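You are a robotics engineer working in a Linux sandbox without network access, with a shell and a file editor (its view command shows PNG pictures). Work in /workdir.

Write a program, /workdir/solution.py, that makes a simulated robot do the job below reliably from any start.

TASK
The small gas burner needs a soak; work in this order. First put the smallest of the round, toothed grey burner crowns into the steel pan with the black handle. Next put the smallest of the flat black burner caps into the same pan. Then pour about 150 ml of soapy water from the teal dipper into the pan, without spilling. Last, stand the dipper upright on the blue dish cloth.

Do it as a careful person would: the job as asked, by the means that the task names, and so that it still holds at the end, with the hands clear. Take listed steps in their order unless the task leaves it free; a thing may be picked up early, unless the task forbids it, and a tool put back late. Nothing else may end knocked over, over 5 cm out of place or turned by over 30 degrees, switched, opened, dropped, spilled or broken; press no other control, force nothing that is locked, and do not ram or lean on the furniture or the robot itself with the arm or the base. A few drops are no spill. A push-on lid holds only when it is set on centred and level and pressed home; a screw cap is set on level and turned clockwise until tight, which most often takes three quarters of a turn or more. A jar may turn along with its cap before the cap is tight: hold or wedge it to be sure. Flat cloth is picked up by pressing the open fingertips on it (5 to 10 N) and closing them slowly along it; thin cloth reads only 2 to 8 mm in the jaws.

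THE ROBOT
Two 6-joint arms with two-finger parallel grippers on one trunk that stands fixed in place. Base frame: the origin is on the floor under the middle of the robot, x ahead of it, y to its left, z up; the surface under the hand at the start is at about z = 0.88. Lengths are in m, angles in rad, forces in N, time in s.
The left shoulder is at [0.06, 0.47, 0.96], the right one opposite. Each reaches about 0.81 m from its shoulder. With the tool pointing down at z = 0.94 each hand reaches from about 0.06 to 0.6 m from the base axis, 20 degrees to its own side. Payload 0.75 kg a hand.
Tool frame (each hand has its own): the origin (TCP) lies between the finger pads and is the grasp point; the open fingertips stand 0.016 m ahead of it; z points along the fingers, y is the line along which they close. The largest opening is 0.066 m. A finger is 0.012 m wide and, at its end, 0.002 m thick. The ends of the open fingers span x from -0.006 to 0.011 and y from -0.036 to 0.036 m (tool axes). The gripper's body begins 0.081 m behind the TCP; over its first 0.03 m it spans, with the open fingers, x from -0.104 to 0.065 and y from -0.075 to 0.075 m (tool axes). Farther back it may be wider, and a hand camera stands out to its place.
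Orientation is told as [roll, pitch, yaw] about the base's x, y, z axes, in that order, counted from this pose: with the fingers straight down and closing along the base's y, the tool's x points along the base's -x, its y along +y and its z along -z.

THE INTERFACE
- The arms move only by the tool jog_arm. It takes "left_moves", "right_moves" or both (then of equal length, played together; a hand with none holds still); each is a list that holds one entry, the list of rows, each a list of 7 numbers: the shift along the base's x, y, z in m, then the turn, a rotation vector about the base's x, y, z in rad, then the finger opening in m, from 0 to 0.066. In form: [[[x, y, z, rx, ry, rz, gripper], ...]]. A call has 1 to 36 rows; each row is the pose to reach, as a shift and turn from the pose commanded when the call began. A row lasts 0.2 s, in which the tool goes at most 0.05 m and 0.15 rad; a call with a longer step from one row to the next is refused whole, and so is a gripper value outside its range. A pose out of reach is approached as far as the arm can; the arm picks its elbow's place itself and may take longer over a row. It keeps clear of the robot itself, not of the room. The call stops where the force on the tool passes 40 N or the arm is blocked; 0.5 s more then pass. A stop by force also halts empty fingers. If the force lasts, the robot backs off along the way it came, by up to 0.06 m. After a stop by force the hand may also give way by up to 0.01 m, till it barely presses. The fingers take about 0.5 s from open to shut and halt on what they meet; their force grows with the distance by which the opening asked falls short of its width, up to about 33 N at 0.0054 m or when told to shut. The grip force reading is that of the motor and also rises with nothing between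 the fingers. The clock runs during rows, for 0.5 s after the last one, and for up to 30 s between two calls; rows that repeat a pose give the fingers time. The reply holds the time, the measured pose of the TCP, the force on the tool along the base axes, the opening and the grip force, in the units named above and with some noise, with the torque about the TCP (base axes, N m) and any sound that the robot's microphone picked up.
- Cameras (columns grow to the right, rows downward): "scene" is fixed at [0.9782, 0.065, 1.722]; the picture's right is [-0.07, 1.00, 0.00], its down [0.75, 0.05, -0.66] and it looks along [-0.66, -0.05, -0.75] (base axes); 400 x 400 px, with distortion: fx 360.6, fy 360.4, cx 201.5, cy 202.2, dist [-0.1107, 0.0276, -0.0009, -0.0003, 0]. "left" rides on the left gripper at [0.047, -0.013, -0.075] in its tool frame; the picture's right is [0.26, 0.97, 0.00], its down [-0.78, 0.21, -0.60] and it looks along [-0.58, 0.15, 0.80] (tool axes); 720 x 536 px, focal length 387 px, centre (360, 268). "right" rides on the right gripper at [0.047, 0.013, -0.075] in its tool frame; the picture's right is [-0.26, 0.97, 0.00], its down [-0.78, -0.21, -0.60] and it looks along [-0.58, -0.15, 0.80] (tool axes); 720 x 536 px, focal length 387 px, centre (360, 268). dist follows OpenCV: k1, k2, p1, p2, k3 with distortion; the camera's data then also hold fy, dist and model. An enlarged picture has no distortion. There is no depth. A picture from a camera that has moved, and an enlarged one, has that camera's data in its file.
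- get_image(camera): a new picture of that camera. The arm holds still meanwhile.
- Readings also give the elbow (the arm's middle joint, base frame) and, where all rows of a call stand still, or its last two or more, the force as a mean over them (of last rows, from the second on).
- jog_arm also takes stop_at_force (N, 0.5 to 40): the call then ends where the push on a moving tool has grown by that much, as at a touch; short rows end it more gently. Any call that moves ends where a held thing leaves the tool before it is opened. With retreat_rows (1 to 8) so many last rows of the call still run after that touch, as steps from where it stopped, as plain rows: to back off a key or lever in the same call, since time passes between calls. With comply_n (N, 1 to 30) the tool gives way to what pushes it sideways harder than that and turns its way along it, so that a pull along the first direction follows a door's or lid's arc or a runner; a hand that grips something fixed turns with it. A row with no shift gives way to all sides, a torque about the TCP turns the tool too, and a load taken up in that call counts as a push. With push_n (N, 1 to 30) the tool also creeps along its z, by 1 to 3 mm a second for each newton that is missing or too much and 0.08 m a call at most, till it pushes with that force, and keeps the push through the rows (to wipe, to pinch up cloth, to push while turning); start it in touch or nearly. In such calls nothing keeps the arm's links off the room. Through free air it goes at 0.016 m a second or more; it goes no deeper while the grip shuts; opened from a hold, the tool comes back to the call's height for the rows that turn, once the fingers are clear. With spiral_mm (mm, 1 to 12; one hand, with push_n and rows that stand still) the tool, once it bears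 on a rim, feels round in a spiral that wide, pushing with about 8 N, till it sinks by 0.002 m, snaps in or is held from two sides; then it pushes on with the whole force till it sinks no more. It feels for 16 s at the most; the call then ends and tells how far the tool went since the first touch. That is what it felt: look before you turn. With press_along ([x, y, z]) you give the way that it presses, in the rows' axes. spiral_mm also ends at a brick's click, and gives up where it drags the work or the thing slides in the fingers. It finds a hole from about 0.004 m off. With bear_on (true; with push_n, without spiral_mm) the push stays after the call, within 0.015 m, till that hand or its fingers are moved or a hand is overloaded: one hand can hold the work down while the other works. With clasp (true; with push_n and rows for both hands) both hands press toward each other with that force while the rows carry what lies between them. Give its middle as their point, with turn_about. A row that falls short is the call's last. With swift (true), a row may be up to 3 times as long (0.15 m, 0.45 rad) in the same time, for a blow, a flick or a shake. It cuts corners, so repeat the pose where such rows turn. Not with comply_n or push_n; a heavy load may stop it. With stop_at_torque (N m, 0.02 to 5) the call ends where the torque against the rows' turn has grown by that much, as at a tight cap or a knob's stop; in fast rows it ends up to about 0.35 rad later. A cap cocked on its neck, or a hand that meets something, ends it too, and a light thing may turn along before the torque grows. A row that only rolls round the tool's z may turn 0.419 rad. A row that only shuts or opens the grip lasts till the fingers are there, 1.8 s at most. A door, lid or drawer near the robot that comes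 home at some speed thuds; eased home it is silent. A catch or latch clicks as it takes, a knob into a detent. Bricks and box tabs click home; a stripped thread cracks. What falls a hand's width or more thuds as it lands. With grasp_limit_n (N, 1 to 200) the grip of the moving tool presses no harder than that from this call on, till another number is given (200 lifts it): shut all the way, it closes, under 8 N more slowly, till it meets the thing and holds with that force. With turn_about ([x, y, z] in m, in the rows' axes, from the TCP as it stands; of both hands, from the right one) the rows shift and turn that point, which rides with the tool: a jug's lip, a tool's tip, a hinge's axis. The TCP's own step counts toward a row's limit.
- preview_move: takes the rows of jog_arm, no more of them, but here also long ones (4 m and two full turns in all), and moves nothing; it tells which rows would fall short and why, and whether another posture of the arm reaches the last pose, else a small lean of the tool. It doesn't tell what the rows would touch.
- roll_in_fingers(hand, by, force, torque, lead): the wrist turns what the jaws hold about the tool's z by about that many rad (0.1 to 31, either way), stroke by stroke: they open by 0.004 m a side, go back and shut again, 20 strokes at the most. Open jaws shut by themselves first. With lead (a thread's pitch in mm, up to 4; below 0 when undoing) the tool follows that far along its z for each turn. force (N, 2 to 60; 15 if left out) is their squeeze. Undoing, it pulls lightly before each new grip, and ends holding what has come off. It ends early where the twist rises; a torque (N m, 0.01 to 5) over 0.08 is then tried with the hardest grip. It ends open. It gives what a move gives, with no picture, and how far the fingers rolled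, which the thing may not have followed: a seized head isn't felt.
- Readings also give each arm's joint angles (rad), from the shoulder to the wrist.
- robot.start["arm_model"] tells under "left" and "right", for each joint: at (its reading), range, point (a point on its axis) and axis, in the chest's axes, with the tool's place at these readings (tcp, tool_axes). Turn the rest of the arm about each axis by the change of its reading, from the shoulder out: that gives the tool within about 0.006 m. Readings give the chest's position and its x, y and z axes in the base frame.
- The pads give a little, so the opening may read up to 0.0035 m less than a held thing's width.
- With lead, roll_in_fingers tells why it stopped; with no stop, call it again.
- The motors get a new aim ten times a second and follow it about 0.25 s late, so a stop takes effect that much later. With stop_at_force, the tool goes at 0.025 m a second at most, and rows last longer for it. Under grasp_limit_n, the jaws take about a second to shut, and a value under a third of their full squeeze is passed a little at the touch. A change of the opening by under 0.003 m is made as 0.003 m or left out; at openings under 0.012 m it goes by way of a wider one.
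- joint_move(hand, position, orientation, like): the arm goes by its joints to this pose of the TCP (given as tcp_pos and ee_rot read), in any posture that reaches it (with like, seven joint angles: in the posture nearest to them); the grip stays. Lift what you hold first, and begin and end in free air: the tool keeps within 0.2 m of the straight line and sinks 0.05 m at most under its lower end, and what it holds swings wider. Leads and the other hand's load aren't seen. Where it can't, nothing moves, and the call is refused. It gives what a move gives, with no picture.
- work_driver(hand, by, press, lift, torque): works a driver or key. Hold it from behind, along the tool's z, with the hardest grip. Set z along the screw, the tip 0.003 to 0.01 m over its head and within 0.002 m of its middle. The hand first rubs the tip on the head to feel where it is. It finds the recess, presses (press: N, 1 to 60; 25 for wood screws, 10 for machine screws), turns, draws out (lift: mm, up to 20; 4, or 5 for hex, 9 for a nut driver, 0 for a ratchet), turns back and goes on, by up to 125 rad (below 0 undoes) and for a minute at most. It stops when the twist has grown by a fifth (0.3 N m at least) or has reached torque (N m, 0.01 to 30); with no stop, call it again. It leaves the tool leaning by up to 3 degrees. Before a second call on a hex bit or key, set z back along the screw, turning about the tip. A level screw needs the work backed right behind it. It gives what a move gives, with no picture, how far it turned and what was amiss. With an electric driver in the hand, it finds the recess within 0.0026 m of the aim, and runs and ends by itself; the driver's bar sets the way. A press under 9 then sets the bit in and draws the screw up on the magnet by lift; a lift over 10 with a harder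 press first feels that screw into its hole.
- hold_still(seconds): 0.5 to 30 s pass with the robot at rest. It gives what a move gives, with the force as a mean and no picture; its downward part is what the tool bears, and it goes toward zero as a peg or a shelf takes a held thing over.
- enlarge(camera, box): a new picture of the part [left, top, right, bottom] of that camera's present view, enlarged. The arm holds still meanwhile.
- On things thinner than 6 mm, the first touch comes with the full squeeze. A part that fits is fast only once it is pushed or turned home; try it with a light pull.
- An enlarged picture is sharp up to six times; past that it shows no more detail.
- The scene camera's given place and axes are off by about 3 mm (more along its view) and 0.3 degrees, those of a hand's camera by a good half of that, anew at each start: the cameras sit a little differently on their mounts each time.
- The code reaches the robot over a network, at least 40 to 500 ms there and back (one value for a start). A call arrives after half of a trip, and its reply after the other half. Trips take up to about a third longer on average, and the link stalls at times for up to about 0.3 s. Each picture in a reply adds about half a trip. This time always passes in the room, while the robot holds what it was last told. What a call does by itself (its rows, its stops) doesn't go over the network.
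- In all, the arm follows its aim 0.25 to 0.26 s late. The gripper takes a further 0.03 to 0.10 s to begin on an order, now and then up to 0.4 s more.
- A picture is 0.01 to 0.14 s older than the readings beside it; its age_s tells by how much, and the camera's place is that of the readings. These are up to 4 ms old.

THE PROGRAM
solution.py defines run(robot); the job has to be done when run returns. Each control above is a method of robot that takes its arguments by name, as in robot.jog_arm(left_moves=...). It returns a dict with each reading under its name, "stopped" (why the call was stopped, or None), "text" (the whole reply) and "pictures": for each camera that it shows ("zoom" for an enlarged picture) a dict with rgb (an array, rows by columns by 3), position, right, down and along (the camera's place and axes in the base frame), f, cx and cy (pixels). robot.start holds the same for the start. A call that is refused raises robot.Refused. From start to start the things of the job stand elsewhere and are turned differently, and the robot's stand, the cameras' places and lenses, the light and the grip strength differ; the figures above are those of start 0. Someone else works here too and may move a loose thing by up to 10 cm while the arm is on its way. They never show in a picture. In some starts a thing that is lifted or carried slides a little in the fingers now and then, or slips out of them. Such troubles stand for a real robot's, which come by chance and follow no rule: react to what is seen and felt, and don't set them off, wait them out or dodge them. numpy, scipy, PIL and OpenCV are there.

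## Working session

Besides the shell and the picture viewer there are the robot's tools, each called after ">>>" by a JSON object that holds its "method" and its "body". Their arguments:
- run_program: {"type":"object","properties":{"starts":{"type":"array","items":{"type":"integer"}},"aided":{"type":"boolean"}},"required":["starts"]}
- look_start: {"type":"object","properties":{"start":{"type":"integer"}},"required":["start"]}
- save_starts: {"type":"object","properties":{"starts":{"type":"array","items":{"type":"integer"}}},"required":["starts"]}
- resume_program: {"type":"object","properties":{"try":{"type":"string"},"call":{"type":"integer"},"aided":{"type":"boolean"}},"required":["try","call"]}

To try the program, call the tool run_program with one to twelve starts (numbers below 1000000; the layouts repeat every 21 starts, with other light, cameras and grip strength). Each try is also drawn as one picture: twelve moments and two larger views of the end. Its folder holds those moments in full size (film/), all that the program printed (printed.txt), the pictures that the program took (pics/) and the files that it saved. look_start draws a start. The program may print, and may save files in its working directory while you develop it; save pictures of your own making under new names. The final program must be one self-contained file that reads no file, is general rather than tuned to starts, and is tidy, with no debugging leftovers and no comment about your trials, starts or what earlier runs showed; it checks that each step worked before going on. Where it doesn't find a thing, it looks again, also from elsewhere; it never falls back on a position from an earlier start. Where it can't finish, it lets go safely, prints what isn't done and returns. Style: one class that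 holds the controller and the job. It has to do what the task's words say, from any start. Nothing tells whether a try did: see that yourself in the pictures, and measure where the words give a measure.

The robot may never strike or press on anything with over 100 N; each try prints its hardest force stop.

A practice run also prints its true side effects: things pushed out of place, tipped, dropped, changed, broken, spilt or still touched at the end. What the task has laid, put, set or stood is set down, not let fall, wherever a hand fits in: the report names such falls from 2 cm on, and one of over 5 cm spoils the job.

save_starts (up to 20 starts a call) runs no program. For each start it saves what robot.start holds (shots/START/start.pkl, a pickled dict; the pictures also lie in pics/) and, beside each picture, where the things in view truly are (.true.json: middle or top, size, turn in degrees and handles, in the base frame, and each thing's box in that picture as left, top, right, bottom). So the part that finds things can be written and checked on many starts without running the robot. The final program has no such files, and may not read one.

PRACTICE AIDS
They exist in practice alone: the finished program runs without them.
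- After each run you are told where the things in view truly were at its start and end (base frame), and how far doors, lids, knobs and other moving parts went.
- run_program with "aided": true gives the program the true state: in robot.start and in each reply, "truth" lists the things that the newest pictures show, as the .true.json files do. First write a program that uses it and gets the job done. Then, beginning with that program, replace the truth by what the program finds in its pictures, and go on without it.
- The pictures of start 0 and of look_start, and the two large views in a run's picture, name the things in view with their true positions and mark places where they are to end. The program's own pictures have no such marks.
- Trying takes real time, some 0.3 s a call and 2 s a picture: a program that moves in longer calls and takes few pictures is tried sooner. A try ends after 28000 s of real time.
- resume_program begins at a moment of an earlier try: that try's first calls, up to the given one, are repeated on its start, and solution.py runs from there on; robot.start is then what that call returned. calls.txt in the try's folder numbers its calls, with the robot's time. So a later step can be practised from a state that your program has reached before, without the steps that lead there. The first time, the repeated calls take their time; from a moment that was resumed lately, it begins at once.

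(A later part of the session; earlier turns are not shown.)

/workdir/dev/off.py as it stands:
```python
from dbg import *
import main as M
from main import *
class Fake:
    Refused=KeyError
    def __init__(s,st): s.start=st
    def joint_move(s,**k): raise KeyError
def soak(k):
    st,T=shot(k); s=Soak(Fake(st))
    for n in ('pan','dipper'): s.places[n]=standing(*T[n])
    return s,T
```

```bash
cd /workdir/dev; sed -n 420,830p main.py
```

```text
        self.places, self.marks = {}, {}
        self.hold, self.blind = None, []
        self.held_back, self.full, self.poured, self.tipped = HELD_BACK, None, 0.0, 0.0
        self.take_over(self.left)
        self.take_over(self.right)

    # -------------------------------------------------------------- arms

    def describe(self, name):
        start = self.robot.start
        model, chest = start['arm_model'][name], np.array(start['chest position'])
        home, limits, points, axes = (np.delete(model[key], 2, 0) for key in ('at', 'range', 'point', 'axis'))
        limits = limits + [STOP_ROOM, -STOP_ROOM]
        limits[2, 0] = max(limits[2, 0], STRAIGHTEST_ELBOW)
        tool = pose(model['tcp'] + chest, Rotation.from_matrix(np.transpose(model['tool_axes'])).as_matrix())
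        rotation = Rotation.from_euler('xyz', start[name + '_ee_rot']).as_matrix() @ TOOL_DOWN
        mount = inv(pose(start[name + '_tcp_pos'], rotation)) @ view_of(start['pictures'][name]).frame
        return Record(name=name, home=home, limits=limits.T, points=points + chest,
                      axes=axes / norm(axes, axis=1)[:, None], tool=tool, mount=mount,
                      offsets=np.zeros(6), shift=np.zeros(3), mount_shift=np.zeros(3), sights=[],
                      asked=None, sag=np.zeros(6), slack=np.zeros(6),
                      opening=OPEN, holding=None, taken=None, first_gap=None)

    def take_over(self, arm):
        """Aims the arm at its own readings, so that it is known what pose the rows of a call count from."""
        start, arm.asked = self.robot.start, arm.angles
        with suppress(self.robot.Refused):
            self.note(self.robot.joint_move(hand=arm.name, position=start[arm.name + '_tcp_pos'],
                                            orientation=start[arm.name + '_ee_rot']))
        (arm.sag,), (play,) = give(arm, arm.angles[None])
        arm.slack = np.clip(arm.asked + arm.sag - arm.angles, -play, play)

    def note(self, reply):
        for arm in (self.left, self.right):
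            arm.angles = np.delete(reply[arm.name + '_joint angles'], 2)
            arm.gap = reply[arm.name + '_finger_gap']
        return reply

    def tool(self, arm):
        return true_tool(arm, arm.angles)[0]

    def jog(self, arm, path):
        """One call through rows of joint angles, with the joints' sag and play made up for.
        False if the arm was stopped."""
        before, lag, (sags, plays) = arm.angles, arm.asked - arm.angles, give(arm, path)
        side, anchor, aims = np.clip(arm.slack / plays[0], -1, 1), arm.angles, [arm.asked]
        for angles, sag, play in zip(path, sags, plays):
            moved = np.abs(angles - anchor) > 0.002
            side = np.where(moved, np.sign(angles - anchor), side)
            anchor = np.where(moved, angles, anchor)
            aim = angles + lag + (side * play - arm.slack) - (sag - arm.sag)
            aims.append(np.clip(aim, arm.limits[0] + 0.01, arm.limits[1] - 0.01))
        frames = chain(arm, np.array(aims + aims[-1:] * 2))[0]
        spins = turn_vector(frames[1:, :3, :3] @ frames[0, :3, :3].T)
        rows = np.c_[origin(frames[1:]) - origin(frames[0]), spins, np.full(len(spins), arm.opening)]
        reply = self.note(self.robot.jog_arm(**{arm.name + '_moves': [rows.tolist()]}))
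        stopped = reply['stopped'] or 'out of reach' in reply['text']
        arm.asked = arm.angles if stopped else aims[-1]
        (sag,), (play,) = give(arm, arm.angles[None])
        stuck = np.clip(arm.slack + (arm.asked - arm.angles - lag) + (sag - arm.sag), -play, play)
        arm.slack = np.where((np.abs(arm.angles - before) > 0.002) & (not stopped), side * play, stuck)
        arm.sag = sag
        self.check_load(arm)
        return not stopped

    @staticmethod
    def check_load(arm):
        if arm.holding and arm.gap < 0.004:
            kind, arm.holding = arm.holding, None
            raise RuntimeError(f'the {kind.name} slipped out of the hand')

    def glide(self, arm, path, speed):
        """Goes along a path of joint angles, easing in and out. False if the arm was stopped."""
        path = np.clip(np.vstack([arm.angles, path]), arm.limits[0] + 0.02, arm.limits[1] - 0.02)
        frames = chain(arm, path)[0]
        shifts = norm(np.diff(origin(frames), axis=0), axis=1)
        spins = norm(turn_vector(frames[1:, :3, :3] @ frames[:-1, :3, :3].transpose(0, 2, 1)), axis=1)
        way = np.r_[0, np.cumsum(np.maximum(shifts / 0.018, spins / 0.06) / speed + 1e-9)]
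        calls = int(way[-1] // 32) + 1
        share = np.linspace(0, 1, int(way[-1] / calls) + 3)[1:]
        stops = (np.arange(calls)[:, None] + share ** 2 * (3 - 2 * share)) * way[-1] / calls
        return all(self.jog(arm, np.stack([np.interp(row, way, joint) for joint in path.T], -1)) for row in stops)

    def follow(self, arm, path, speed=1.0):
        """Goes to the end of a path. A stretched arm's own friction can stop it; it then goes on more slowly."""
        if np.isnan(path).any():
            raise RuntimeError(f'the {arm.name} arm does not reach there')
        for slower in (1, 2, 3):
            if self.glide(arm, path, speed / slower):
                return
            if arm.angles[2] > BENT_ELBOW:
                break
            path = path[np.argmin(norm(path - arm.angles, axis=1)):]
        raise RuntimeError(f'the {arm.name} arm was stopped')

    def move(self, arm, frame, speed=1.0, within=None):
        """Goes straight to the frame, and once or twice more if it comes to rest over `within` off it."""
        for _ in range(3):
            self.follow(arm, continuous(arm.angles[5], solve(arm, between(self.tool(arm), frame, 12))), speed)
            miss = inv(frame) @ self.tool(arm)
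            if within is None or max(norm(origin(miss)), 0.1 * norm(turn_vector(miss[:3, :3]))) < within:
                return

    def lift(self, arm, shifts, speed, within=None):
        """Shifts the hand by the first of the shifts that the arm makes with ease."""
        lifted = pose(shifts) @ self.tool(arm)
        self.move(arm, lifted[np.argmax(np.minimum(margin(arm, solve(arm, lifted)), 0.08))], speed, within)

    def travel(self, arm, frame):
        """Goes to the frame by way of a height that clears everything on the table."""
        stops = [arm.angles]
        for end in (self.tool(arm), frame):
            lifts = np.linspace(max(0, TRAVEL_HEIGHT - end[2, 3]), 0, 8)
            angles = solve(arm, pose(lifts[:, None] * UP) @ end)
            stops += list(angles[margin(arm, angles) > 0.05][:1])
        stops.append(solve(arm, frame)[0])
        self.follow(arm, np.vstack([np.linspace(a, b, 12) for a, b in zip(stops, stops[1:])]))

    @staticmethod
    def before(arm, frame, back):
        """The tool's frame `back` before the given one, pitched and twisted no more than the joints need."""
        changes = block(0, np.arange(10) * -0.05, np.arange(-5, 6) * 0.05)
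        frames = frame @ pose(rotation=turn(changes @ HANDLE_ROTATION)) @ pose(-UP * back)
        score = 20 * np.minimum(margin(arm, solve(arm, frames)), 0.05) - norm(changes, axis=1)
        return frames[np.argmax(score)]

    def withdraw(self, arm):
        """Draws a hand that is down among the things back along its fingers."""
        if self.tool(arm)[2, 3] < 0.97 and arm.holding is not DIPPER:
            self.move(arm, self.before(arm, self.tool(arm), 0.1), 0.5)

    def grip(self, arm, opening):
        arm.opening, arm.holding = float(np.clip(opening, 0, OPEN)), None
        self.note(self.robot.jog_arm(**{arm.name + '_moves': [[[0, 0, 0, 0, 0, 0, arm.opening]] * 5]}))

    def grasp(self, arm, kind, place):
        """Shuts the fingers on the thing that stands at the place."""
        self.grip(arm, 0)
        if abs(arm.gap - kind.gap) > 0.009:
            self.grip(arm, OPEN)
            raise RuntimeError(f'the fingers missed the {kind.name}')
        arm.holding, arm.taken, arm.first_gap = kind, place, arm.gap
        self.hold = inv(self.tool(arm)) @ place
        del self.places[kind.name]

    def wait(self, seconds):
        self.note(self.robot.hold_still(seconds=seconds))

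    def park(self, arm):
        """Takes the hand out of the scene camera's way."""
        rest = pose([0.26, arm.points[1][1], 1.13], TOOL_DOWN)
        if arm.holding is DIPPER:
            self.carry(standing((0.4, 0.22), 2.4, CARRY_HEIGHT))
        elif norm(origin(self.tool(arm)) - origin(rest)) > 0.04:
            self.travel(arm, rest)

    def clearance(self, points, ignore=(), in_pan=False):
        """How far each cloud of points stays from the things on the table."""
        gaps = [np.ones(points.shape[:-1])]
        for name, frame in self.places.items():
            kind, local = KINDS[name], apply(inv(frame), points)
            if name in ignore:
                continue
            radius = norm(local[..., :2], axis=-1)
            beside = kind.inside - radius if in_pan and kind is PAN else radius - kind.radius - 0.004
            above = local[..., 2] - kind.top
            inside = np.minimum(np.maximum(beside, above), 0)
            gaps.append(np.hypot(np.maximum(beside, 0), np.maximum(above, 0)) + inside)
            if kind.handle is not None:
                root, end = kind.handle
                along = np.clip((local[..., :1] - root[0]) / (end[0] - root[0]), 0, 1)
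                gaps.append(norm(local - root - along * (end - root), axis=-1) - 0.012)
        return np.min(gaps, axis=(0, -1))

    # -------------------------------------------------------------- seeing

    def scene_view(self, picture):
        view = view_of(picture)
        view.frame = pose(self.scene_shift) @ view.frame
        for arm in (self.left, self.right):
            for part in hand_parts(arm.gap):
                cover(view, apply(self.tool(arm), part), 3)
        return view

    def overview(self):
        return self.scene_view(self.robot.get_image(camera='scene')['pictures']['scene'])

    def zoom(self, point, half):
        """An enlarged picture from the scene camera of what lies within `half` of the point."""
        size = self.scene.rgb.shape[0]
        width = int(np.clip(2 * half / pixel_size(self.scene, point), size / 6, size))
        corner = np.clip(project(self.scene, point) - width / 2, 0, size - width).astype(int).tolist()
        reply = self.robot.enlarge(camera='scene', box=corner + [corner[0] + width, corner[1] + width])
        return self.scene_view(reply['pictures']['zoom'])

    def camera(self, arm):
        return self.tool(arm) @ pose(arm.mount_shift) @ arm.mount

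    def hand_view(self, arm):
        view = view_of(self.robot.get_image(camera=arm.name)['pictures'][arm.name])
        view.frame = self.camera(arm)
        for side in (-1, 1):
            cover(view, apply(self.tool(arm), finger(arm.gap, side)), 12)
        return view

    def spot(self, view, kind, near, half, spread, height=TABLE):
        """The frame of the thing of this kind that the picture shows best within `half` of `near`, or None."""
        known, best, best_share = self.places.get(kind.name), None, kind.share
        lowered = Record(**{**vars(view), 'frame': pose(UP * (TABLE - height)) @ view.frame})
        places = list(candidates(lowered, kind, near, half)[:4])
        for place in places + ([origin(known)] if known is not None and apart(known, pose(near)) < 0.01 else []):
            direction, clear = (0.0, 1.0) if kind.handle is None else handle_direction(view, kind, place)
            if clear < 0.4:
                if known is None or apart(known, pose(place)) > 0.025:
                    continue
                direction = yaw_of(known)
            frame, share = fit(view, kind, standing(place, direction, height), spread, 0.005)
            if kind.handle is None and (is_toothed(view, frame) != kind.toothed
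                                        or height == TABLE and not stands_free(view, frame)):
                continue
            if share > best_share:
                best, best_share = frame, share
        return best

    def look_for(self, kind, near, half):
        """Looks with the scene camera; what it finds also serves the hands as a landmark."""
        size = 0.03 if kind.handle is None else 0.16
        view = self.zoom(np.r_[near[:2], TABLE + kind.top / 2], max(half, 0.03) + size)
        if self.left.holding:
            cover(view, apply(self.dipper(), DIPPER_BOWL), 3)
        frame = self.spot(view, kind, near, half, (0.01, 0.01, 1e-6, 1e-6, 1e-6, 0.05))
        if frame is not None:
            mark = self.marks.get(kind.name)
            if mark is None or norm(mark.place - origin(frame)) > 0.004:
                self.marks[kind.name] = Record(place=origin(frame), error=0.004 if kind is CROWN else 0.002)
            self.places[kind.name] = frame
        return frame is not None

    def check_place(self, kind, within):
        """Breaks off if the scene camera shows that the thing has been moved."""
        place = self.places[kind.name]
        if self.look_for(kind, origin(place), 0.12) and apart(place, self.places[kind.name]) > within:
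            raise RuntimeError(f'the {kind.name} is not where it was')
        self.places[kind.name] = place

    def find(self, kind):
        """Finds a thing wherever it stands: at its last place, in the whole scene, and else with a hand."""
        known = self.places.get(kind.name)
        if known is not None and self.look_for(kind, origin(known), 0.02):
            return
        self.park(self.left)
        self.park(self.right)
        everywhere = np.array([0.5, 0, TABLE]), 0.6
        for middle, half in (everywhere if known is None else (origin(known), 0.2), everywhere):
            places = candidates(self.overview(), kind, middle, half)
            places = [place for place in places if 0.17 < place[0] < 0.75 and not self.in_pan(place, kind)]
            if any(self.look_for(kind, place, kind.radius) for place in places[:8]):
                return
        arm = self.left if kind is DIPPER else self.right
        places = arm.points[1] + np.vstack([reach * heading(np.sign(-arm.points[1][1]) * np.array([0.1, 0.5, 0.9, 1.2]))
                                            for reach in (0.3, 0.48)])
        likeliest = origin(self.places.get(kind.name, self.places.get('pan', pose(middle))))
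        for place in sorted(places * [1, 1, 0] + UP * TABLE, key=lambda place: norm(place - likeliest)):
            if self.peer(arm, place, 0.22) and self.sight(arm, kind, place, 0.15):
                return
        if kind.handle is None:
            self.places.pop(kind.name, None)
        raise RuntimeError(f'the {kind.name} is nowhere to be seen')

    def in_pan(self, place, kind):
        return kind is not PAN and 'pan' in self.places and norm((place - origin(self.places['pan']))[:2]) < PAN.radius

    def peer(self, arm, point, distance, twist=0.0, lean=0.2):
        """Brings the hand where its camera sees the point between the fingertips. False if it cannot."""
        outward = bearing(arm.points[1], point)
        leans = lean + np.arange(0, 0.7, 0.1)
        rotations = turn(UP * outward) @ turn(leans[:, None] * [0, -1, 0]) @ turn(UP * twist) @ TOOL_DOWN
        frames = pose(point - rotations @ [0.03 - 0.4 * distance, 0, distance], rotations)
        good = margin(arm, solve(arm, frames)) > 0.1
        if good.any():
            self.travel(arm, frames[np.argmax(good)])
        return good.any()

    def sight(self, arm, kind, near=None, half=0.12):
        """Looks for a thing with the hand's camera, and learns from it how the arm's readings err."""
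        sure = len(arm.sights) >= 3
        tilt = 0.02 if sure or kind is CROWN else 0.07
        spread = (0.01, 0.01, 0.004 if sure else 0.015, tilt, tilt, 0.05)
        view = self.hand_view(arm)
        frame = self.spot(view, kind, origin(self.places[kind.name]) if near is None else near, half, spread)
        if frame is None or self.in_pan(origin(frame), kind):
            return False
        mark = self.marks.get(kind.name)
        if mark is None or norm((mark.place - origin(frame))[:2]) > (0.012 if sure else 0.06):
            mark = self.marks[kind.name] = Record(place=origin(standing(origin(frame))), error=0.03)
        seen = inv(view.frame) @ frame
        arm.sights.append(Record(angles=arm.angles, seen=seen, mark=mark, kind=kind))
        self.calibrate(arm)
        frame = self.camera(arm) @ seen
        self.places[kind.name] = standing(origin(frame), yaw_of(frame), (frame[2, 3] + TABLE) / 2)
        return True

    @staticmethod
    def calibrate(arm):
        """Fits the offsets of the arm's joints, foot and camera to all that its camera has seen."""
        marks = list({id(sight.mark): sight.mark for sight in arm.sights}.values())
        which = [[id(mark) for mark in marks].index(id(sight.mark)) for sight in arm.sights]
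        angles, seen = (np.array([getattr(sight, key) for sight in arm.sights]) for key in ('angles', 'seen'))
        middles = np.array([pose(UP * sight.kind.height) for sight in arm.sights])
        errors = 0.001 + 0.004 * norm(origin(seen), axis=1)[:, None]
        tilt_errors = np.array([[sight.kind.tilt_error] for sight in arm.sights])
        spread = np.r_[0.015, 0.015, 0.015, 0.05, 0.05, 0.02, 0.01, 0.01, 0.004, [0.0015] * 3]

        def cost(x):
            arm.offsets, arm.shift, arm.mount_shift = np.split(x[:12] * spread, [6, 9])
            places = np.array([mark.place + np.r_[shift * mark.error, 0]
                               for mark, shift in zip(marks, x[12:].reshape(-1, 2))])
            found = true_tool(arm, angles) @ pose(arm.mount_shift) @ arm.mount @ seen @ middles
            misses = (origin(found) - origin(middles) - places[which]) / errors
            return np.r_[x, misses.ravel(), (found[:, :2, 2] / tilt_errors).ravel()]

        cost(least_squares(cost, np.zeros(12 + 2 * len(marks)), loss='soft_l1', f_scale=1.5).x)

    def learn_arm(self, arm, kind, distance):
        """Looks at a thing from three sides, so that the arm's error is known before the hand goes near."""
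        for twist, lean, more in ((0.0, 0.2, 0.05), (1.1, 0.4, 0.0), (-1.1, 0.1, 0.02)):
            if self.peer(arm, origin(self.places[kind.name]) + UP * kind.height, distance + more, twist, lean):
                self.sight(arm, kind)

    def range_scene(self):
        """Corrects the scene camera's distance by the size at which it shows the standing dipper."""
        place = self.places['dipper']
        view = self.zoom(origin(place) + UP * 0.05, 0.115)
        frame, share = fit(view, DIPPER, place, (0.02, 0.02, 0.02, 1e-6, 1e-6, 0.02), 0.003)
        if share > 0.6:
            self.scene_shift = self.scene_shift + origin(place) - origin(frame)
            self.marks.clear()

    def see_cloth(self):
        """The places where the blue cloth's middle may lie by what the scene camera shows of it, if it shows any."""
        view, step = self.overview(), 0.004
        cover(view, apply(self.dipper() if self.left.holding else self.places['dipper'], DIPPER_BOWL), 2)
        cover(view, apply(self.places['pan'], rings((PAN.radius, 0), (PAN.radius, PAN.top))), 2)
        cells = level_grid((0.55, 0), TABLE, 0.55, step)
        colours, free = sample(view.rgb, project(view, cells)), sample(view.free, project(view, cells))
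        shade = colours.mean(2) * free
        white = np.median(colours[shade > np.percentile(shade[shade > 0], 60)], axis=0)
        red, green, blue = np.moveaxis(colours / white, 2, 0)
        bluish = (red < 0.72 * blue) & (red > 0.45 * blue) & (green < 0.93 * blue) & (blue > 0.3)
        votes = np.float32(free * np.where(bluish, 1, -0.3 * (red > 0.5)))
        around, yaws = level_grid((0, 0), 0, 0.148, step), np.arange(16) * np.pi / 32
        squares = [np.float32(np.abs(around @ turn(UP * yaw)).max(-1) < CLOTH_SIDE / 2) for yaw in yaws]
        score = np.max([cv2.filter2D(votes, -1, square / square.sum()) for square in squares], axis=0)
        return cells[score > max(score.max() - 0.005, 0.15)]

    def find_cloth(self):
        places = self.see_cloth()
        if not len(places) or np.ptp(places, axis=0).max() > 0.03:
            self.park(self.left)
            self.park(self.right)
            places = self.see_cloth()
        if not len(places):
            raise RuntimeError('the cloth is nowhere to be seen')
        return places.mean(0)

    # -------------------------------------------------------------- crown and cap

    def plan_pinch(self, kind):
        """The tool's frame for taking a part from the table, with level fingertips clear of its neighbours."""
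        arm, place = self.right, origin(self.places[kind.name])
        yaws, pitches, _ = block(np.arange(-12, 12) * np.pi / 12, np.arange(-5, 6) * 0.125, 0).T
        rotations = turn(yaws[:, None] * UP) @ turn(pitches[:, None] * [0, 1, 0]) @ TOOL_DOWN
        lowest = np.sign(-rotations[:, 2, 0].round(3))
        tips = np.c_[0.002 + 0.004 * lowest, 0 * lowest, 0 * lowest + 0.016]
        frames = pose(place + UP * kind.tips, rotations) @ pose(-tips)
        angles = solve(arm, frames)
        reach = np.minimum(margin(arm, angles), margin(arm, solve(arm, pose(UP * 0.11) @ frames)))
        room = self.clearance(apply(frames, np.vstack([fingers(OPEN), PALM])), ignore=[kind.name])
        score = 30 * np.minimum(room, 0.03) + 3 * np.minimum(reach, 0.2) - np.abs(np.abs(pitches) - PINCH_PITCH)
        score -= 0.05 * np.abs(np.nan_to_num(angles[:, 5])) + 0.5 * (pitches < 0)
        best = np.argmax(np.where(reach > 0.03, score, -np.inf))
        if reach[best] <= 0.03 or room[best] < -0.003:
            raise RuntimeError(f'the hand cannot get at the {kind.name}')
        return inv(pose(place)) @ frames[best]

    def close_in(self, arm, kind, aim, backs):
        """Goes down to a thing step by step, seeing after each step that it is still there."""
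        self.travel(arm, aim(self.places[kind.name], backs[0]))
        for back in backs:
            place = self.places[kind.name]
            self.move(arm, aim(place, back), 0.5, 0.003)
            seen = self.sight(arm, kind) or self.look_for(kind, origin(place), 0.02)
            if not seen or apart(place, self.places[kind.name]) > 0.015:
                raise RuntimeError(f'the {kind.name} is not where it was')

    def pick(self, kind):
        """Takes the part and lifts it just off the table."""
        arm = self.right
        self.grip(arm, OPEN)
        self.find(PAN)
        self.find(kind)
        pinch = self.plan_pinch(kind)

        def aim(place, back=0.0):
            return pose(origin(place) + UP * back) @ pinch

        self.close_in(arm, kind, aim, (0.11, 0.06, kind.top + 0.012 - kind.tips))
        place = self.places[kind.name]
        self.move(arm, aim(place, kind.top + 0.008 - kind.tips), 0.3, 0.0012)
        with suppress(RuntimeError):
            self.move(arm, aim(place), 0.3)
```

```bash
cd /workdir/dev; sed -n 830,1234p main.py
```

```text
            self.move(arm, aim(place), 0.3)
            if self.tool(arm)[2, 3] - aim(place)[2, 3] > 0.002 - min(kind.tips, 0):
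                self.move(arm, aim(place), 0.3)
        self.grasp(arm, kind, standing(origin(self.tool(arm) @ inv(pinch))))
        pan = self.places['pan']
        away = max(0, 0.145 - apart(pan, place)) * heading(bearing(origin(pan), origin(place)))
        self.lift(arm, UP * SKIM_HEIGHT + np.array([[1], [0.5], [0]]) * away, 0.6)

    def load(self):
        """Points of the right hand's fingers and of the part in them, in the tool's frame."""
        kind = self.right.holding
        part = rings((kind.radius, kind.rim), (0.01, 0), count=24)
        return np.vstack([fingers(self.right.gap + LETTING_GO), apply(self.hold, part)])

    def room_for_load(self, frames):
        """How far the right hand and its part stay from the things, whether they are outside the pan or in it."""
        points = apply(frames, self.load())
        return np.minimum(np.maximum(self.clearance(points), self.clearance(points, in_pan=True)),
                          self.clearance(apply(frames, PALM)))

    def low_way(self, goal):
        """Joint angles that turn the hand and take it to the goal, with its part no higher than the things
        in the way demand, for a part that slips should not fall far. Also returns how many of them stay low."""
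        arm, end = self.right, solve(self.right, goal)[0]
        if np.isnan(end).any():
            raise RuntimeError('the right arm does not reach there')
        stops = [arm.angles, np.r_[arm.angles[:5], end[5]], end]
        frames = true_tool(arm, np.vstack([np.linspace(a, b, 25) for a, b in zip(stops, stops[1:])]))
        frames[:, 2, 3] += TABLE - apply(frames, self.load())[..., 2].min(1)
        heights = np.arange(SKIM_HEIGHT, 0.14, 0.005)[:, None]
        tight = self.room_for_load(pose(heights * UP)[:, None] @ frames) < 0.017
        heights = maximum_filter1d(np.maximum(tight * (heights + 0.005), SKIM_HEIGHT).max(0), 5)
        path = np.vstack([solve(arm, pose(heights[:, None] * UP) @ frames), end])
        reached = margin(arm, path) > -0.02
        return continuous(arm.angles[5], path[reached]), np.argmax(np.r_[heights, 1][reached] > SKIM_HEIGHT + 0.012)

    def plan_setting(self, kind):
        """The tool's frame for letting a part go low in the pan. The crown goes in the middle and the cap is leant
        on it, so that the water gets under both. The hand leans, so that its widening fingers pass the rim."""
        arm, pan = self.right, origin(self.places['pan']) * [1, 1, 0]
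        outward = bearing(arm.points[1], pan)
        spins, leans, _ = block(outward + np.arange(-11, 12) * np.pi / 12, np.arange(10) * 0.075, 0).T
        rotations = turn((spins[:, None] + np.pi) * UP) @ turn(leans[:, None] * [0, 1, 0]) @ TOOL_DOWN
        turned = pose(-rotations @ origin(self.hold) * [1, 1, 0], rotations)
        turned[:, 2, 3] = TABLE + PAN.floor - apply(turned, self.load())[..., 2].min(1)
        offsets, heights, _ = block(np.arange(9) * 0.004, (0.003, 0.008, 0.014, 0.021), 0).T
        spots = offsets[:, None, None] * heading(spins) + heights[:, None, None] * UP
        frames = (pose(pan + spots) @ turned).reshape(-1, 4, 4)
        parts = frames @ self.hold
        stretch = norm(apply(frames @ inv(arm.tool), arm.points[4:5])[:, 0] - arm.points[1], axis=1)
        score = 3 * np.minimum(self.room_for_load(frames), 0.002) - np.maximum(stretch - EASY_REACH, 0)
        score += 0.03 * parts[:, 2, 2] - parts[:, 2, 3] - 0.1 * stretch
        if 'crown' in self.places:
            score -= 2 * np.abs(norm((origin(parts) - origin(self.places['crown']))[:, :2], axis=1) - LEANING)
        else:
            score -= 0.4 * norm((origin(parts) - pan)[:, :2], axis=1)
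        for batch in np.array_split(frames[np.argsort(-score)], 40):
            reach = np.minimum(margin(arm, solve(arm, batch)), margin(arm, solve(arm, self.over_pan(batch))))
            if reach.max() > 0.08:
                return batch[np.argmax(reach > 0.08)]
        raise RuntimeError('the hand cannot get into the pan')

    def over_pan(self, setting):
        return pose(UP * 0.1 + 0.03 * heading(bearing(origin(self.places['pan']), self.right.points[1]))) @ setting

    def set_in_pan(self, kind):
        """Carries the part up to the pan, over its rim and down into it, and lets it go there."""
        arm, setting = self.right, self.plan_setting(kind)
        to_middle = (origin(self.places['pan']) - origin(setting @ self.hold)) * [1, 1, 0]
        path, low = self.low_way(pose(0.7 * to_middle + UP * 0.02) @ setting)
        self.follow(arm, path[:max(low, 1)], 1.4)
        self.check_place(PAN, 0.006)
        self.follow(arm, path[low:])
        self.move(arm, pose(UP * 0.015) @ setting, 0.5, 0.002)
        self.move(arm, setting, 0.3, 0.003)
        if self.tool(arm)[2, 3] - setting[2, 3] > 0.018:
            raise RuntimeError(f'the {kind.name} does not get down into the pan')
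        self.places[kind.name] = standing(origin(self.tool(arm) @ self.hold), height=TABLE + PAN.floor)
        self.grip(arm, arm.gap + LETTING_GO)
        self.move(arm, self.over_pan(setting), 0.4)

    def put_back(self):
        """Sets the part in the right hand down where it was taken from."""
        arm, place = self.right, self.right.taken @ inv(self.hold)
        self.follow(arm, self.low_way(pose(UP * SKIM_HEIGHT) @ place)[0])
        self.move(arm, pose(UP * 0.002) @ place, 0.3)
        self.places[arm.holding.name] = arm.taken
        self.grip(arm, OPEN)

    def lies_in_pan(self, kind):
        """Looks into the pan for the part, from another side if need be."""
        arm, expected = self.right, self.places.pop(kind.name, None)
        self.grip(arm, OPEN)
        for twist in (0.0, 1.2, -1.2):
            if self.peer(arm, origin(self.places['pan']), 0.2, twist, 0.15):
                self.sight(arm, PAN)
                pan, spread = origin(self.places['pan']), (0.01, 0.01, 0.008, 0.15, 0.15, 0.05)
                frame = self.spot(self.hand_view(arm), kind, pan, 0.045, spread, TABLE + PAN.floor)
                if frame is not None and self.in_pan(origin(frame), kind):
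                    self.places[kind.name] = frame if expected is None or apart(expected, frame) > 0.025 else expected
                    return True
        return False

    def put_in_pan(self, kind):
        if self.right.holding is not kind:
            if kind.name not in self.places and self.lies_in_pan(kind):
                return
            self.pick(kind)
        self.set_in_pan(kind)
        if not self.lies_in_pan(kind):
            raise RuntimeError(f'the {kind.name} is not to be seen in the pan')

    # -------------------------------------------------------------- the dipper

    def take_dipper(self):
        """Takes the dipper by its handle and lifts it just off the table."""
        arm = self.left

        def aim(place, back):
            return self.before(arm, place @ HANDLE_GRIP, back)

        self.park(self.right)
        self.grip(arm, OPEN)
        self.find(PAN)
        self.find(DIPPER)
        if len(arm.sights) < 3:
            self.learn_arm(arm, DIPPER, 0.17)
        self.close_in(arm, DIPPER, aim, (0.13, 0.085))
        place = self.places['dipper']
        for back in (0.045, 0.0):
            self.move(arm, aim(place, back), 0.4, 0.002)
            self.check_place(DIPPER, 0.012)
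        self.grasp(arm, DIPPER, self.places['dipper'])
        self.watch_dipper()
        inward = heading(bearing(origin(self.tool(arm)), arm.points[1]))
        self.lift(arm, UP * 0.028 + np.arange(4)[:, None] * 0.015 * inward, 0.15, 0.006)
        self.hold = self.hold @ pose(GRIPPED, turn([0, -0.06, 0])) @ pose(-GRIPPED)
        self.watch_dipper()

    def dipper(self):
        return self.tool(self.left) @ self.hold

    def watch_dipper(self):
        """Sees how the dipper hangs in the hand. Returns the picture, or None if it does not show that."""
        expected = self.dipper()
        view = self.zoom(apply(expected, np.array([[0.02, 0, 0.055]]))[0], 0.115)
        for slip in sorted(block(0, np.arange(-1, 5) * -0.1, (-0.08, 0, 0.08)), key=norm):
            guess = expected @ pose(BEARING, turn(slip)) @ pose(-BEARING)
            frame, share = fit(view, DIPPER, guess, (0.004, 0.004, 0.004, 0.06, 0.06, 0.04), 0.008, GRIPPED)
            if share > 0.28:
                self.hold = inv(self.tool(self.left)) @ frame
                return view
        return None

    def dipper_load(self):
        """Points of the dipper and of the hand that holds it, in the dipper's frame."""
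        return np.vstack([DIPPER_BODY, apply(inv(self.hold), np.vstack([fingers(OPEN), PALM])[::3])])

    def room_for(self, frames):
        """The left arm's joint angles with the dipper at the frames, and how far it then stays from the pan."""
        angles = solve(self.left, frames @ inv(self.hold)).reshape(*frames.shape[:-2], 6)
        return angles, self.clearance(apply(frames, self.dipper_load()), ignore=['crown', 'cap'])

    def bring(self, frames, speed):
        """Takes the dipper through the frames, and rights it if the fingers tell that it has slid meanwhile."""
        arm, gap = self.left, self.left.gap
        self.follow(arm, continuous(arm.angles[5], solve(arm, frames @ inv(self.hold))), speed)
        if abs(arm.gap - gap) > 0.0015:
            self.steady(frames[-1])

    def steady(self, frame, within=0.003):
        """Brings the dipper itself to a frame near by, however it now hangs in the hand."""
        self.watch_dipper()
        self.move(self.left, frame @ inv(self.hold), 0.3, within)

    def raised(self, frames, first, last):
        """Lifts ways of the dipper off the table, from the first height to the last one, and between them no higher
        than the things in the way demand, for a dipper that slips should not fall far."""
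        points, heights = apply(frames, self.dipper_load()), np.full(frames.shape[:2], TABLE + SKIM_HEIGHT)
        for height in np.arange(TABLE + SKIM_HEIGHT, CARRY_HEIGHT, 0.008):
            tight = self.clearance(points + UP * height, ignore=['crown', 'cap']) < 0.012
            heights[tight] = height + 0.008
        depths = points[..., 0].max(-1)
        heights[(depths > BARE_DEPTH) & (depths > depths[:, :1] + 0.003)] = CARRY_HEIGHT
        heights = maximum_filter1d(heights, 3)
        heights = np.c_[np.full(len(heights), first), heights, np.full(len(heights), last)]
        heights = np.minimum(np.maximum.accumulate(heights, 1), np.maximum.accumulate(heights[:, ::-1], 1)[:, ::-1])
        return pose(heights[:, 1:, None] * UP) @ np.concatenate([frames, frames[:, -1:]], 1)

    def plan_carry(self, goal):
        """The level dipper's frames on a short, low way to the goal that the wrist can follow."""
        arm, now = self.left, self.dipper()
        start, share = np.r_[origin(now)[:2], 0, yaw_of(now)], np.linspace(0, 1, 15)[1:, None]
        ways, spin = [], wrap(yaw_of(goal) - yaw_of(now))
        for spin in (spin, spin - 2 * np.pi * np.sign(spin)):
            end = np.r_[origin(goal)[:2], 0, start[3] + spin]
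            for x, gone, turned in block((-0.1, -0.05, 0, 0.05), (0, 0.25, 0.5), (0, 0.25, 0.5, 0.75, 1)):
                stops = [start, start + (end - start) * [gone, gone, 0, turned] + [x, 0, 0, 0], end]
                ways.append(np.vstack([start] + [a + share * (b - a) for a, b in zip(stops, stops[1:])]))
        ways = np.array(ways)
        frames = pose(ways[..., :3], turn(ways[..., 3].reshape(-1, 1) * UP).reshape(*ways.shape[:2], 3, 3))
        frames = self.raised(frames, now[2, 3], goal[2, 3])
        angles, room = self.room_for(frames)
        reach, bend = margin(arm, continuous(arm.angles[5], angles)), np.nan_to_num(angles[..., 2])
        score = 10 * np.minimum(reach, 0.12) + 60 * np.minimum(room, 0.012) + np.minimum(bend, 1)
        score += 10 * np.minimum(frames[..., 0, 3], TABLE_EDGE + 0.06)
        steps = norm(np.diff(apply(frames, DIPPER_BODY[::16]), axis=1), axis=-1).max(-1)
        effort = (steps * (1 + 30 * (frames[:, 1:, 2, 3] - TABLE - SKIM_HEIGHT))).sum(1)
        best = np.argmax(score.min(1) + score.mean(1) - effort)
        if reach[best].min() < -0.02 or room[best].min() < 0:
            raise RuntimeError('there is no way to carry the dipper')
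        return frames[best]

    def carry(self, goal):
        """Carries the dipper to the goal in legs, seeing before each that the hold and the way are still good."""
        frames = self.plan_carry(goal)
        heights = frames[:, 2, 3]
        low, risen = np.argmax(heights > heights[0] + 0.01), np.argmax(heights > heights.max() - 0.01) + 1
        for leg in np.split(frames, [low // 2, low, risen]):
            self.check_hold()
            if len(leg) and norm(leg[-1] - self.dipper()) > 0.01:
                self.check_place(PAN, 0.012)
                self.bring(leg, 0.6)

    def check_hold(self):
        """Sets the dipper down, to be taken anew, if it is near the table and has slid far toward the fingertips."""
        now = self.dipper()
        if self.left.gap > self.left.first_gap + 0.003 and now[2, 3] < TABLE + 0.04:
            self.set_down(standing(origin(now), yaw_of(now)))
            raise RuntimeError('the dipper slid in the hand')

    def pouring(self, azimuth, tilts):
        """The dipper's frames with its foot just over the pan, tilted to its spout."""
        tilts = np.atleast_1d(tilts)
        heights = TABLE + PAN.top + np.interp(tilts, (0, DRY_TILT), (0.02, 0.012))
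        feet = origin(self.places['pan']) * [1, 1, 0] - FOOT_BEHIND * heading(azimuth) + heights[:, None] * UP
        return pose(feet, turn(UP * (azimuth + np.pi / 2)) @ turn(tilts[:, None] * [1, 0, 0])) @ pose(-DIPPER_FOOT)

    def plan_pour(self):
        """The direction to pour in: free of the pan's handle, easy on the arm and open to the scene camera."""
        azimuths = np.radians(np.arange(-40, 111, 10))
        angles, room = self.room_for(np.array([self.pouring(azimuth, np.arange(7) * 0.11) for azimuth in azimuths]))
        camera = bearing(origin(self.places['pan']), origin(self.scene.frame))
        score = 10 * np.minimum(margin(self.left, angles), 0.2) + 200 * np.minimum(room, 0.008)
        score = (score + 3 * np.minimum(np.nan_to_num(angles[..., 2]), 1.35)).min(1)
        score += 1.5 * np.minimum(np.abs(wrap(azimuths + np.pi / 2 - camera)), 1.0) - 0.1 * np.abs(azimuths - 0.4)
        for blind in self.blind:
            score -= np.abs(azimuths - blind) < 0.3
        return azimuths[np.argmax(score)]

    def hover(self, azimuth):
        """Holds the dipper level over the pan, and sees that the pan is still there."""
        level = self.pouring(azimuth, 0)[0]
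        if apart(self.dipper(), level) > 0.02:
            self.carry(level)
        self.steady(level)
        self.check_place(PAN, 0.006)

    def gauge(self, azimuth):
        """Millilitres in the level dipper, read from the water's edge on its far wall."""
        for _ in range(3):
            self.wait(2.0)
            view = self.watch_dipper()
            if view is not None:
                line = water_line(view, self.dipper())
                if np.isfinite(line).sum() >= 12:
                    return water_below(0, UP * np.nanpercentile(line, 30))
        self.blind.append(azimuth)
        raise RuntimeError('the water in the dipper is not to be seen')

    def tilt_for(self, kept):
        """The tilt at which so many millilitres stay in the dipper."""
        tilts = np.linspace(1.3, 0.05, 126)
        return np.interp(kept - self.held_back, [water_below(tilt, DIPPER_LIP) for tilt in tilts], tilts)

    def tip(self, azimuth, dry, tilt):
        """Tips the dipper to the tilt, slowly from where it is still `dry`, lets it run off and rights it."""
        self.bring(self.pouring(azimuth, np.linspace(0, dry, 8)), 0.5)
        self.steady(self.pouring(azimuth, dry)[0])
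        self.check_place(PAN, 0.006)
        self.bring(self.pouring(azimuth, np.linspace(dry, tilt, 8)), 0.1)
        self.wait(6.0)
        self.watch_dipper()
        self.tipped = np.arcsin(self.dipper()[2, 1])
        self.bring(self.pouring(azimuth, np.linspace(tilt, dry, 8)), 0.5)
        self.wait(2.0)
        self.bring(self.pouring(azimuth, np.linspace(dry, 0, 8)), 0.5)

    def pour(self):
        """Pours a little less than is wanted, measures what has left the dipper and makes up the rest."""
        if not self.left.holding:
            self.take_dipper()
        else:
            self.find(PAN)
        azimuth = self.plan_pour()
        for _ in range(TRIES):
            self.hover(azimuth)
            water = self.gauge(azimuth)
            self.full = self.full or water
            self.poured = self.full - water
            if self.poured > WANTED_ML - 14:
                return
            if self.tipped:
                self.held_back = np.clip(water - water_below(self.tipped, DIPPER_LIP), HELD_BACK - 50, HELD_BACK + 50)
            tilt = self.tilt_for(self.full - WANTED_ML + (0 if self.tipped else 2))
            self.tip(azimuth, max(self.tilt_for(water) - 0.08, DRY_TILT), tilt)
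        raise RuntimeError('the water does not run as it should')

    def plan_standing(self, place):
        """The dipper's frame at the place, turned so that the arm reaches it well and clear of the pan."""
        yaws = np.radians(np.arange(60, 241, 10))
        frames = pose(place, turn(yaws[:, None] * UP))[:, None] @ pose(np.array([0, 0.05, 0.12])[:, None] * UP)
        angles, room = self.room_for(frames)
        score = 2 * np.minimum(margin(self.left, angles), 0.6).min(1) + 60 * np.minimum(room, 0.03).min(1)
        return frames[np.argmax(score - 0.3 * np.abs(yaws - 2.6)), 0]

    def set_down(self, goal):
        """Lowers the dipper from just over the goal till it stands, and lets it go."""
        arm = self.left
        for height in (0.02, 0.006):
            self.steady(pose(UP * height) @ goal, 0.004)
        for _ in range(2):
            self.watch_dipper()
            with suppress(RuntimeError):
                self.move(arm, pose(-UP * 0.001) @ goal @ inv(self.hold), 0.12)
            self.watch_dipper()
            if self.dipper()[2, 3] < TABLE + 0.005:
                break
        self.places['dipper'] = standing(origin(self.dipper()), yaw_of(self.dipper()))
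        self.grip(arm, OPEN)
        self.withdraw(arm)

    def stand_dipper(self):
        if not self.left.holding:
            self.take_dipper()
        goal = self.plan_standing(self.find_cloth())
        self.carry(pose(UP * 0.05) @ goal)
        places = self.see_cloth()
        if len(places) and norm(places - origin(goal), axis=1).min() > 0.025:
            raise RuntimeError('the cloth is not where it was')
        self.set_down(goal)
        self.park(self.left)
        self.find(DIPPER)
        if norm(self.find_cloth() - origin(self.places['dipper'])) > 0.04:
            raise RuntimeError('the dipper does not stand on the cloth')

    # -------------------------------------------------------------- the job

    def survey(self):
        """Finds the things of the job and learns how the right arm's readings err."""
        self.find(DIPPER)
        self.range_scene()
        for kind in (DIPPER, PAN, CAP, CROWN):
            self.find(kind)
        self.learn_arm(self.right, CAP, 0.15)
        if self.peer(self.right, origin(self.places['pan']), 0.2, 0.0, 0.15):
            self.sight(self.right, PAN)

    def draw_back(self):
        """Frees the right hand and takes both hands out of the way."""
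        if self.right.holding:
            self.put_back()
        for arm in (self.right, self.left):
            self.withdraw(arm)
            self.park(arm)

    def persist(self, step):
        """Does a step. Where it goes wrong, the hands draw back and it begins anew from what is then seen."""
        for tries_left in reversed(range(TRIES)):
            try:
                return step()
            except (RuntimeError, self.robot.Refused) as trouble:
                if not tries_left:
                    raise
                print(f'Trying again: {trouble}.')
            with suppress(RuntimeError, self.robot.Refused):
                self.draw_back()

    def let_go(self):
        """Puts what the hands hold back where it was taken from, and takes them clear."""
        if self.left.holding:
            self.carry(pose(UP * 0.04) @ self.left.taken)
            self.set_down(self.left.taken)
        self.draw_back()

    def run(self):
        steps = [('find the things', self.survey),
                 ('put the crown into the pan', lambda: self.put_in_pan(CROWN)),
                 ('put the cap into the pan', lambda: self.put_in_pan(CAP)),
                 ('pour the water', self.pour),
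                 ('stand the dipper on the cloth', self.stand_dipper)]
        try:
            while steps:
                self.persist(steps[0][1])
                del steps[0]
            print(f'Done; about {self.poured:.0f} ml were poured.')
        except (RuntimeError, self.robot.Refused) as trouble:
            with suppress(RuntimeError, self.robot.Refused):
                self.persist(self.let_go)
            left_over = ', '.join(name for name, _ in steps)
            print(f'Gave up, as {trouble}; {self.poured:.0f} ml were poured. Not done: {left_over}.')


def run(robot):
    Soak(robot).run()
```

```bash
cd /workdir/dev; cat harness.py; cat tr.sh; cat show.py; cat ed.py
```

```text
# ======== debug harness (practice only) ========
import pickle, time, traceback, functools
np.set_printoptions(precision=4, suppress=True, linewidth=200)
def lean_of(frame): return np.arccos(np.clip(abs(frame[2, 2]), 0, 1))
LOG=[]; TRUTH={}; OUT=[]
def say(*a): OUT.append(' '.join(str(x) for x in a))
def true_place(name):
    key={'pan':'milk pan','dipper':'water dipper','cap':'small burner cap','crown':'small burner crown','cloth':'dish cloth'}[name]
    t=TRUTH.get(key)
    if t is None: return np.full(3,np.nan)
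    if name in('pan','dipper'):
        p=np.array(t['handles'][0])-{'pan':.16,'dipper':.135}[name]*heading(np.radians(t['yaw'])); p[2]=t['foot_top_z'][0]; return p
    return np.r_[t['centre'][:2],t.get('foot_top_z',[.88])[0]]
class Spy:
    def __init__(s,r):
        s.r=r; s.start=r.start; s.Refused=r.Refused; s.t=0; s.add('start',{},r.start)
    def add(s,n,k,o):
        for t in o.get('truth',[]): TRUTH[t['name']]=t
        s.t=o.get('time_s',s.t)
        o=dict(o); o['pictures']={c:{**p,'rgb':None,'jpg':cv2.imencode('.png' if c=='zoom' else '.jpg',p['rgb'],[cv2.IMWRITE_JPEG_QUALITY,95])[1]} for c,p in o.get('pictures',{}).items()}
        LOG.append((n,k,o))
        x=[l for l in o.get('text','').split('\n') if not l.startswith(('left_','right_','time','chest','taken')) and 'joints allow' not in l and 'times;' not in l and l]
        if n!='start' and (x or o.get('stopped')): say('   >>',len(LOG)-1,o.get('stopped'),x)
    def __getattr__(s,n):
        def f(**k):
            o=getattr(s.r,n)(**k); s.add(n,k,o); return o
        return f
def brief(x):
    if isinstance(x,Record): return getattr(x,'name','view')
    if isinstance(x,np.ndarray) and x.shape==(4,4): return f'<{origin(x)} y{np.degrees(yaw_of(x)):.0f} l{np.degrees(lean_of(x)):.1f}>'
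    if isinstance(x,np.ndarray): return str(x) if x.size<8 else '[..]'
    if isinstance(x,float): return f'{x:.4g}'
    if callable(x) or isinstance(x,(list,tuple)): return '.'
    return str(x)
DEPTH=[0]; STATE=[]
def trace(name,extra=None):
    if not hasattr(Soak,name): return
    f=getattr(Soak,name)
    @functools.wraps(f)
    def g(s,*a,**k):
        DEPTH[0]+=1; n0=len(LOG); c=time.process_time()
        try: r=f(s,*a,**k)
        except RuntimeError as e:
            say(' '*(DEPTH[0]-1)+f'[{n0}-{len(LOG)-1} t{s.robot.t:.0f}] {name}({", ".join(map(brief,a))}) !! {e}'); raise
        finally: DEPTH[0]-=1
        say(' '*DEPTH[0]+f'[{n0}-{len(LOG)-1} t{s.robot.t:.0f} c{time.process_time()-c:.1f}] {name}({", ".join(map(brief,a))}) -> {brief(r)}',extra(s,r,*a) if extra else '')
        return r
    setattr(Soak,name,g)
def err(s,kind):
    return f'err {((origin(s.places[kind.name])-true_place(kind.name))*1000).round(1)} yaw {np.degrees(yaw_of(s.places[kind.name])):.1f}' if kind.name in s.places else ''
def moved(s,r,arm,frame,*a):
    t=s.tool(arm); return f'miss {((origin(t)-origin(frame))*1000).round(1)} {np.degrees(turn_vector(t[:3,:3]@frame[:3,:3].T)).round(1)} F {LOG[-1][2].get(arm.name+"_force")} m {margin(arm,arm.angles):.2f}'
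trace('move',moved); trace('travel',moved)
trace('grip',lambda s,r,arm,*a:f'gap {arm.gap} F {LOG[-1][2].get(arm.name+"_force")} z {s.tool(arm)[2,3]:.4f}')
trace('look_for',lambda s,r,k,*a:err(s,k))
trace('sight',lambda s,r,arm,k,*a:err(s,k)+f' dq {np.degrees(arm.offsets).round(1)} T {(arm.shift*1000).round(1)} m {(arm.mount_shift*1000).round(1)}')
trace('lies_in_pan',lambda s,r,k:err(s,k)+f' true rel {((true_place(k.name)-true_place("pan"))*1000).round(1)} tilt {TRUTH.get("small burner "+k.name,{}).get("tilt")} pan {true_place("pan")}')
def held(s,*a):
    t=TRUTH.get('water dipper',{}); d=s.dipper(); H=apply(d,np.array([[.135,0,.082]]))[0]
    if 'handles' not in t: return f'D {brief(d)} gap {s.left.gap}'
    return f"D {brief(d)} tiltxy {np.degrees(np.arcsin(d[2,:2])).round(1)} true tilt {t.get('tilt')} yaw {t.get('yaw')} foot {t.get('foot_top_z')} low {apply(d,DIPPER_BODY)[:,2].min():.4f} dH {((H-t['handles'][0])*1000).round(1)} gap {s.left.gap}"
for n in ['watch_dipper','carry','bring']: trace(n,held)
for n in ['plan_pinch','plan_setting','pick','set_in_pan','take_dipper','pour','stand_dipper','set_down','plan_pour','plan_standing','find','survey','put_in_pan','hover']: trace(n)
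trace('see_cloth',lambda s,r:f'{r.mean(0) if len(r) else None} n {len(r)}')
trace('tip',lambda s,*a:f'tipped {np.degrees(s.tipped):.2f}')
trace('gauge',lambda s,r,*a:f'poured {(s.full or r)-r:.0f} held_back {r-water_below(s.tipped,DIPPER_LIP):.0f}')
trace('range_scene',lambda s,r:f'{s.scene_shift}')
JOGS=[]
_jog=Soak.jog
def jog(s,arm,path):
    b=(arm.angles.copy(),arm.asked.copy(),arm.slack.copy()); r=_jog(s,arm,path)
    JOGS.append((len(LOG)-1,arm.name,getattr(arm.holding,'name',None),*b,np.array(path),arm.angles.copy(),arm.asked.copy(),arm.slack.copy())); return r
Soak.jog=jog
_fit=fit
def fit(view,kind,frame,*a):
    r=_fit(view,kind,frame,*a)
    say(' '*DEPTH[0]+f' . fit {kind.name} pic {len(LOG)-1} {brief(r[0])} share {r[1]:.2f}')
    STATE.append((len(LOG)-1,kind.name,view.frame.copy(),frame,r[0],r[1]))
    return r
def run(robot):
    spy=Spy(robot); s=None
    try:
        s=Soak(spy); (experiment if 'experiment' in globals() else Soak.run)(s)
    except Exception: say(traceback.format_exc()); print(traceback.format_exc()[-300:])
    finally:
        if s is not None and 'pan' in s.places and 'experiment' not in globals(): s.zoom(origin(s.places['pan'])+UP*.03,.09); STATE.append((len(LOG)-1,'end',s.scene_shift,s.places))
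        open('trace.txt','w').write('\n'.join(OUT)+'\n')
        pickle.dump(LOG,open('log.pkl','wb')); pickle.dump(STATE,open('fits.pkl','wb')); pickle.dump(JOGS,open('jogs.pkl','wb'))
trace('check_place'); trace('put_back'); trace('draw_back')
trace('low_way',lambda s,r,*a:f'low {r[1]} of {len(r[0])}')
def followed(s,r,arm,path,*a):
    t=s.tool(arm); e=true_tool(arm,path[-1])[0]
    return f'at {origin(t)} miss {((origin(t)-origin(e))*1000).round(1)} q3 {arm.angles[2]:.2f} gap {arm.gap}'

_follow=Soak.follow
def follow(s,arm,path,*a):
    n0=len(LOG); r=_follow(s,arm,path,*a)
    if arm is s.right and arm.holding: say(' '*DEPTH[0]+f'[{n0}-{len(LOG)-1} t{s.robot.t:.0f}] follow',followed(s,r,arm,path))
    return r
Soak.follow=follow
#!/bin/bash
# tr.sh run-dir [pattern]
grep -v -e ' fit ' -e 'stops so far: [0-9]*, the hardest at [0-9]* N.\]$' $1/trace.txt | sed 's/  */ /g' | grep -E "${2:-.}" | cut -c1-${3:-200}
# show.py run pic... : pictures with the fits drawn in
from off import *
import sys
r=sys.argv[1]; L=pickle.load(open(f'/workdir/runs/{r}/log.pkl','rb')); F=pickle.load(open(f'/workdir/runs/{r}/fits.pkl','rb'))
ims=[]
for n in map(int,sys.argv[2:]):
    p=unpack(list(L[n][2]['pictures'].values())[0]); v=view_of(p); im=p['rgb'].copy(); row=1; label(im,n)
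    for f in F:
        if f[0]==n and f[1]!='end':
            v.frame=f[2]; dots(im,outline(v,f[4],KINDS[f[1]].parts)[1],[(255,0,0),(0,255,0),(255,255,0),(255,0,255)][(row-1)%4]); label(im,f'{f[1]} {f[5]:.2f}',row); row+=1
    ims.append(im)
tile(ims,min(3,len(ims)),w=600)
def edit(*pairs,path='/workdir/dev/main.py'):
    s=open(path).read()
    for a,b in pairs:
        assert s.count(a)==1,(s.count(a),a)
        s=s.replace(a,b)
    open(path,'w').write(s)
def swap(start,end,new,path='/workdir/dev/main.py'):
    s=open(path).read(); assert s.count(start)==1,(s.count(start),start)
    a=s.index(start); b=s.index(end,a+1)
    open(path,'w').write(s[:a]+new+s[b:])
```

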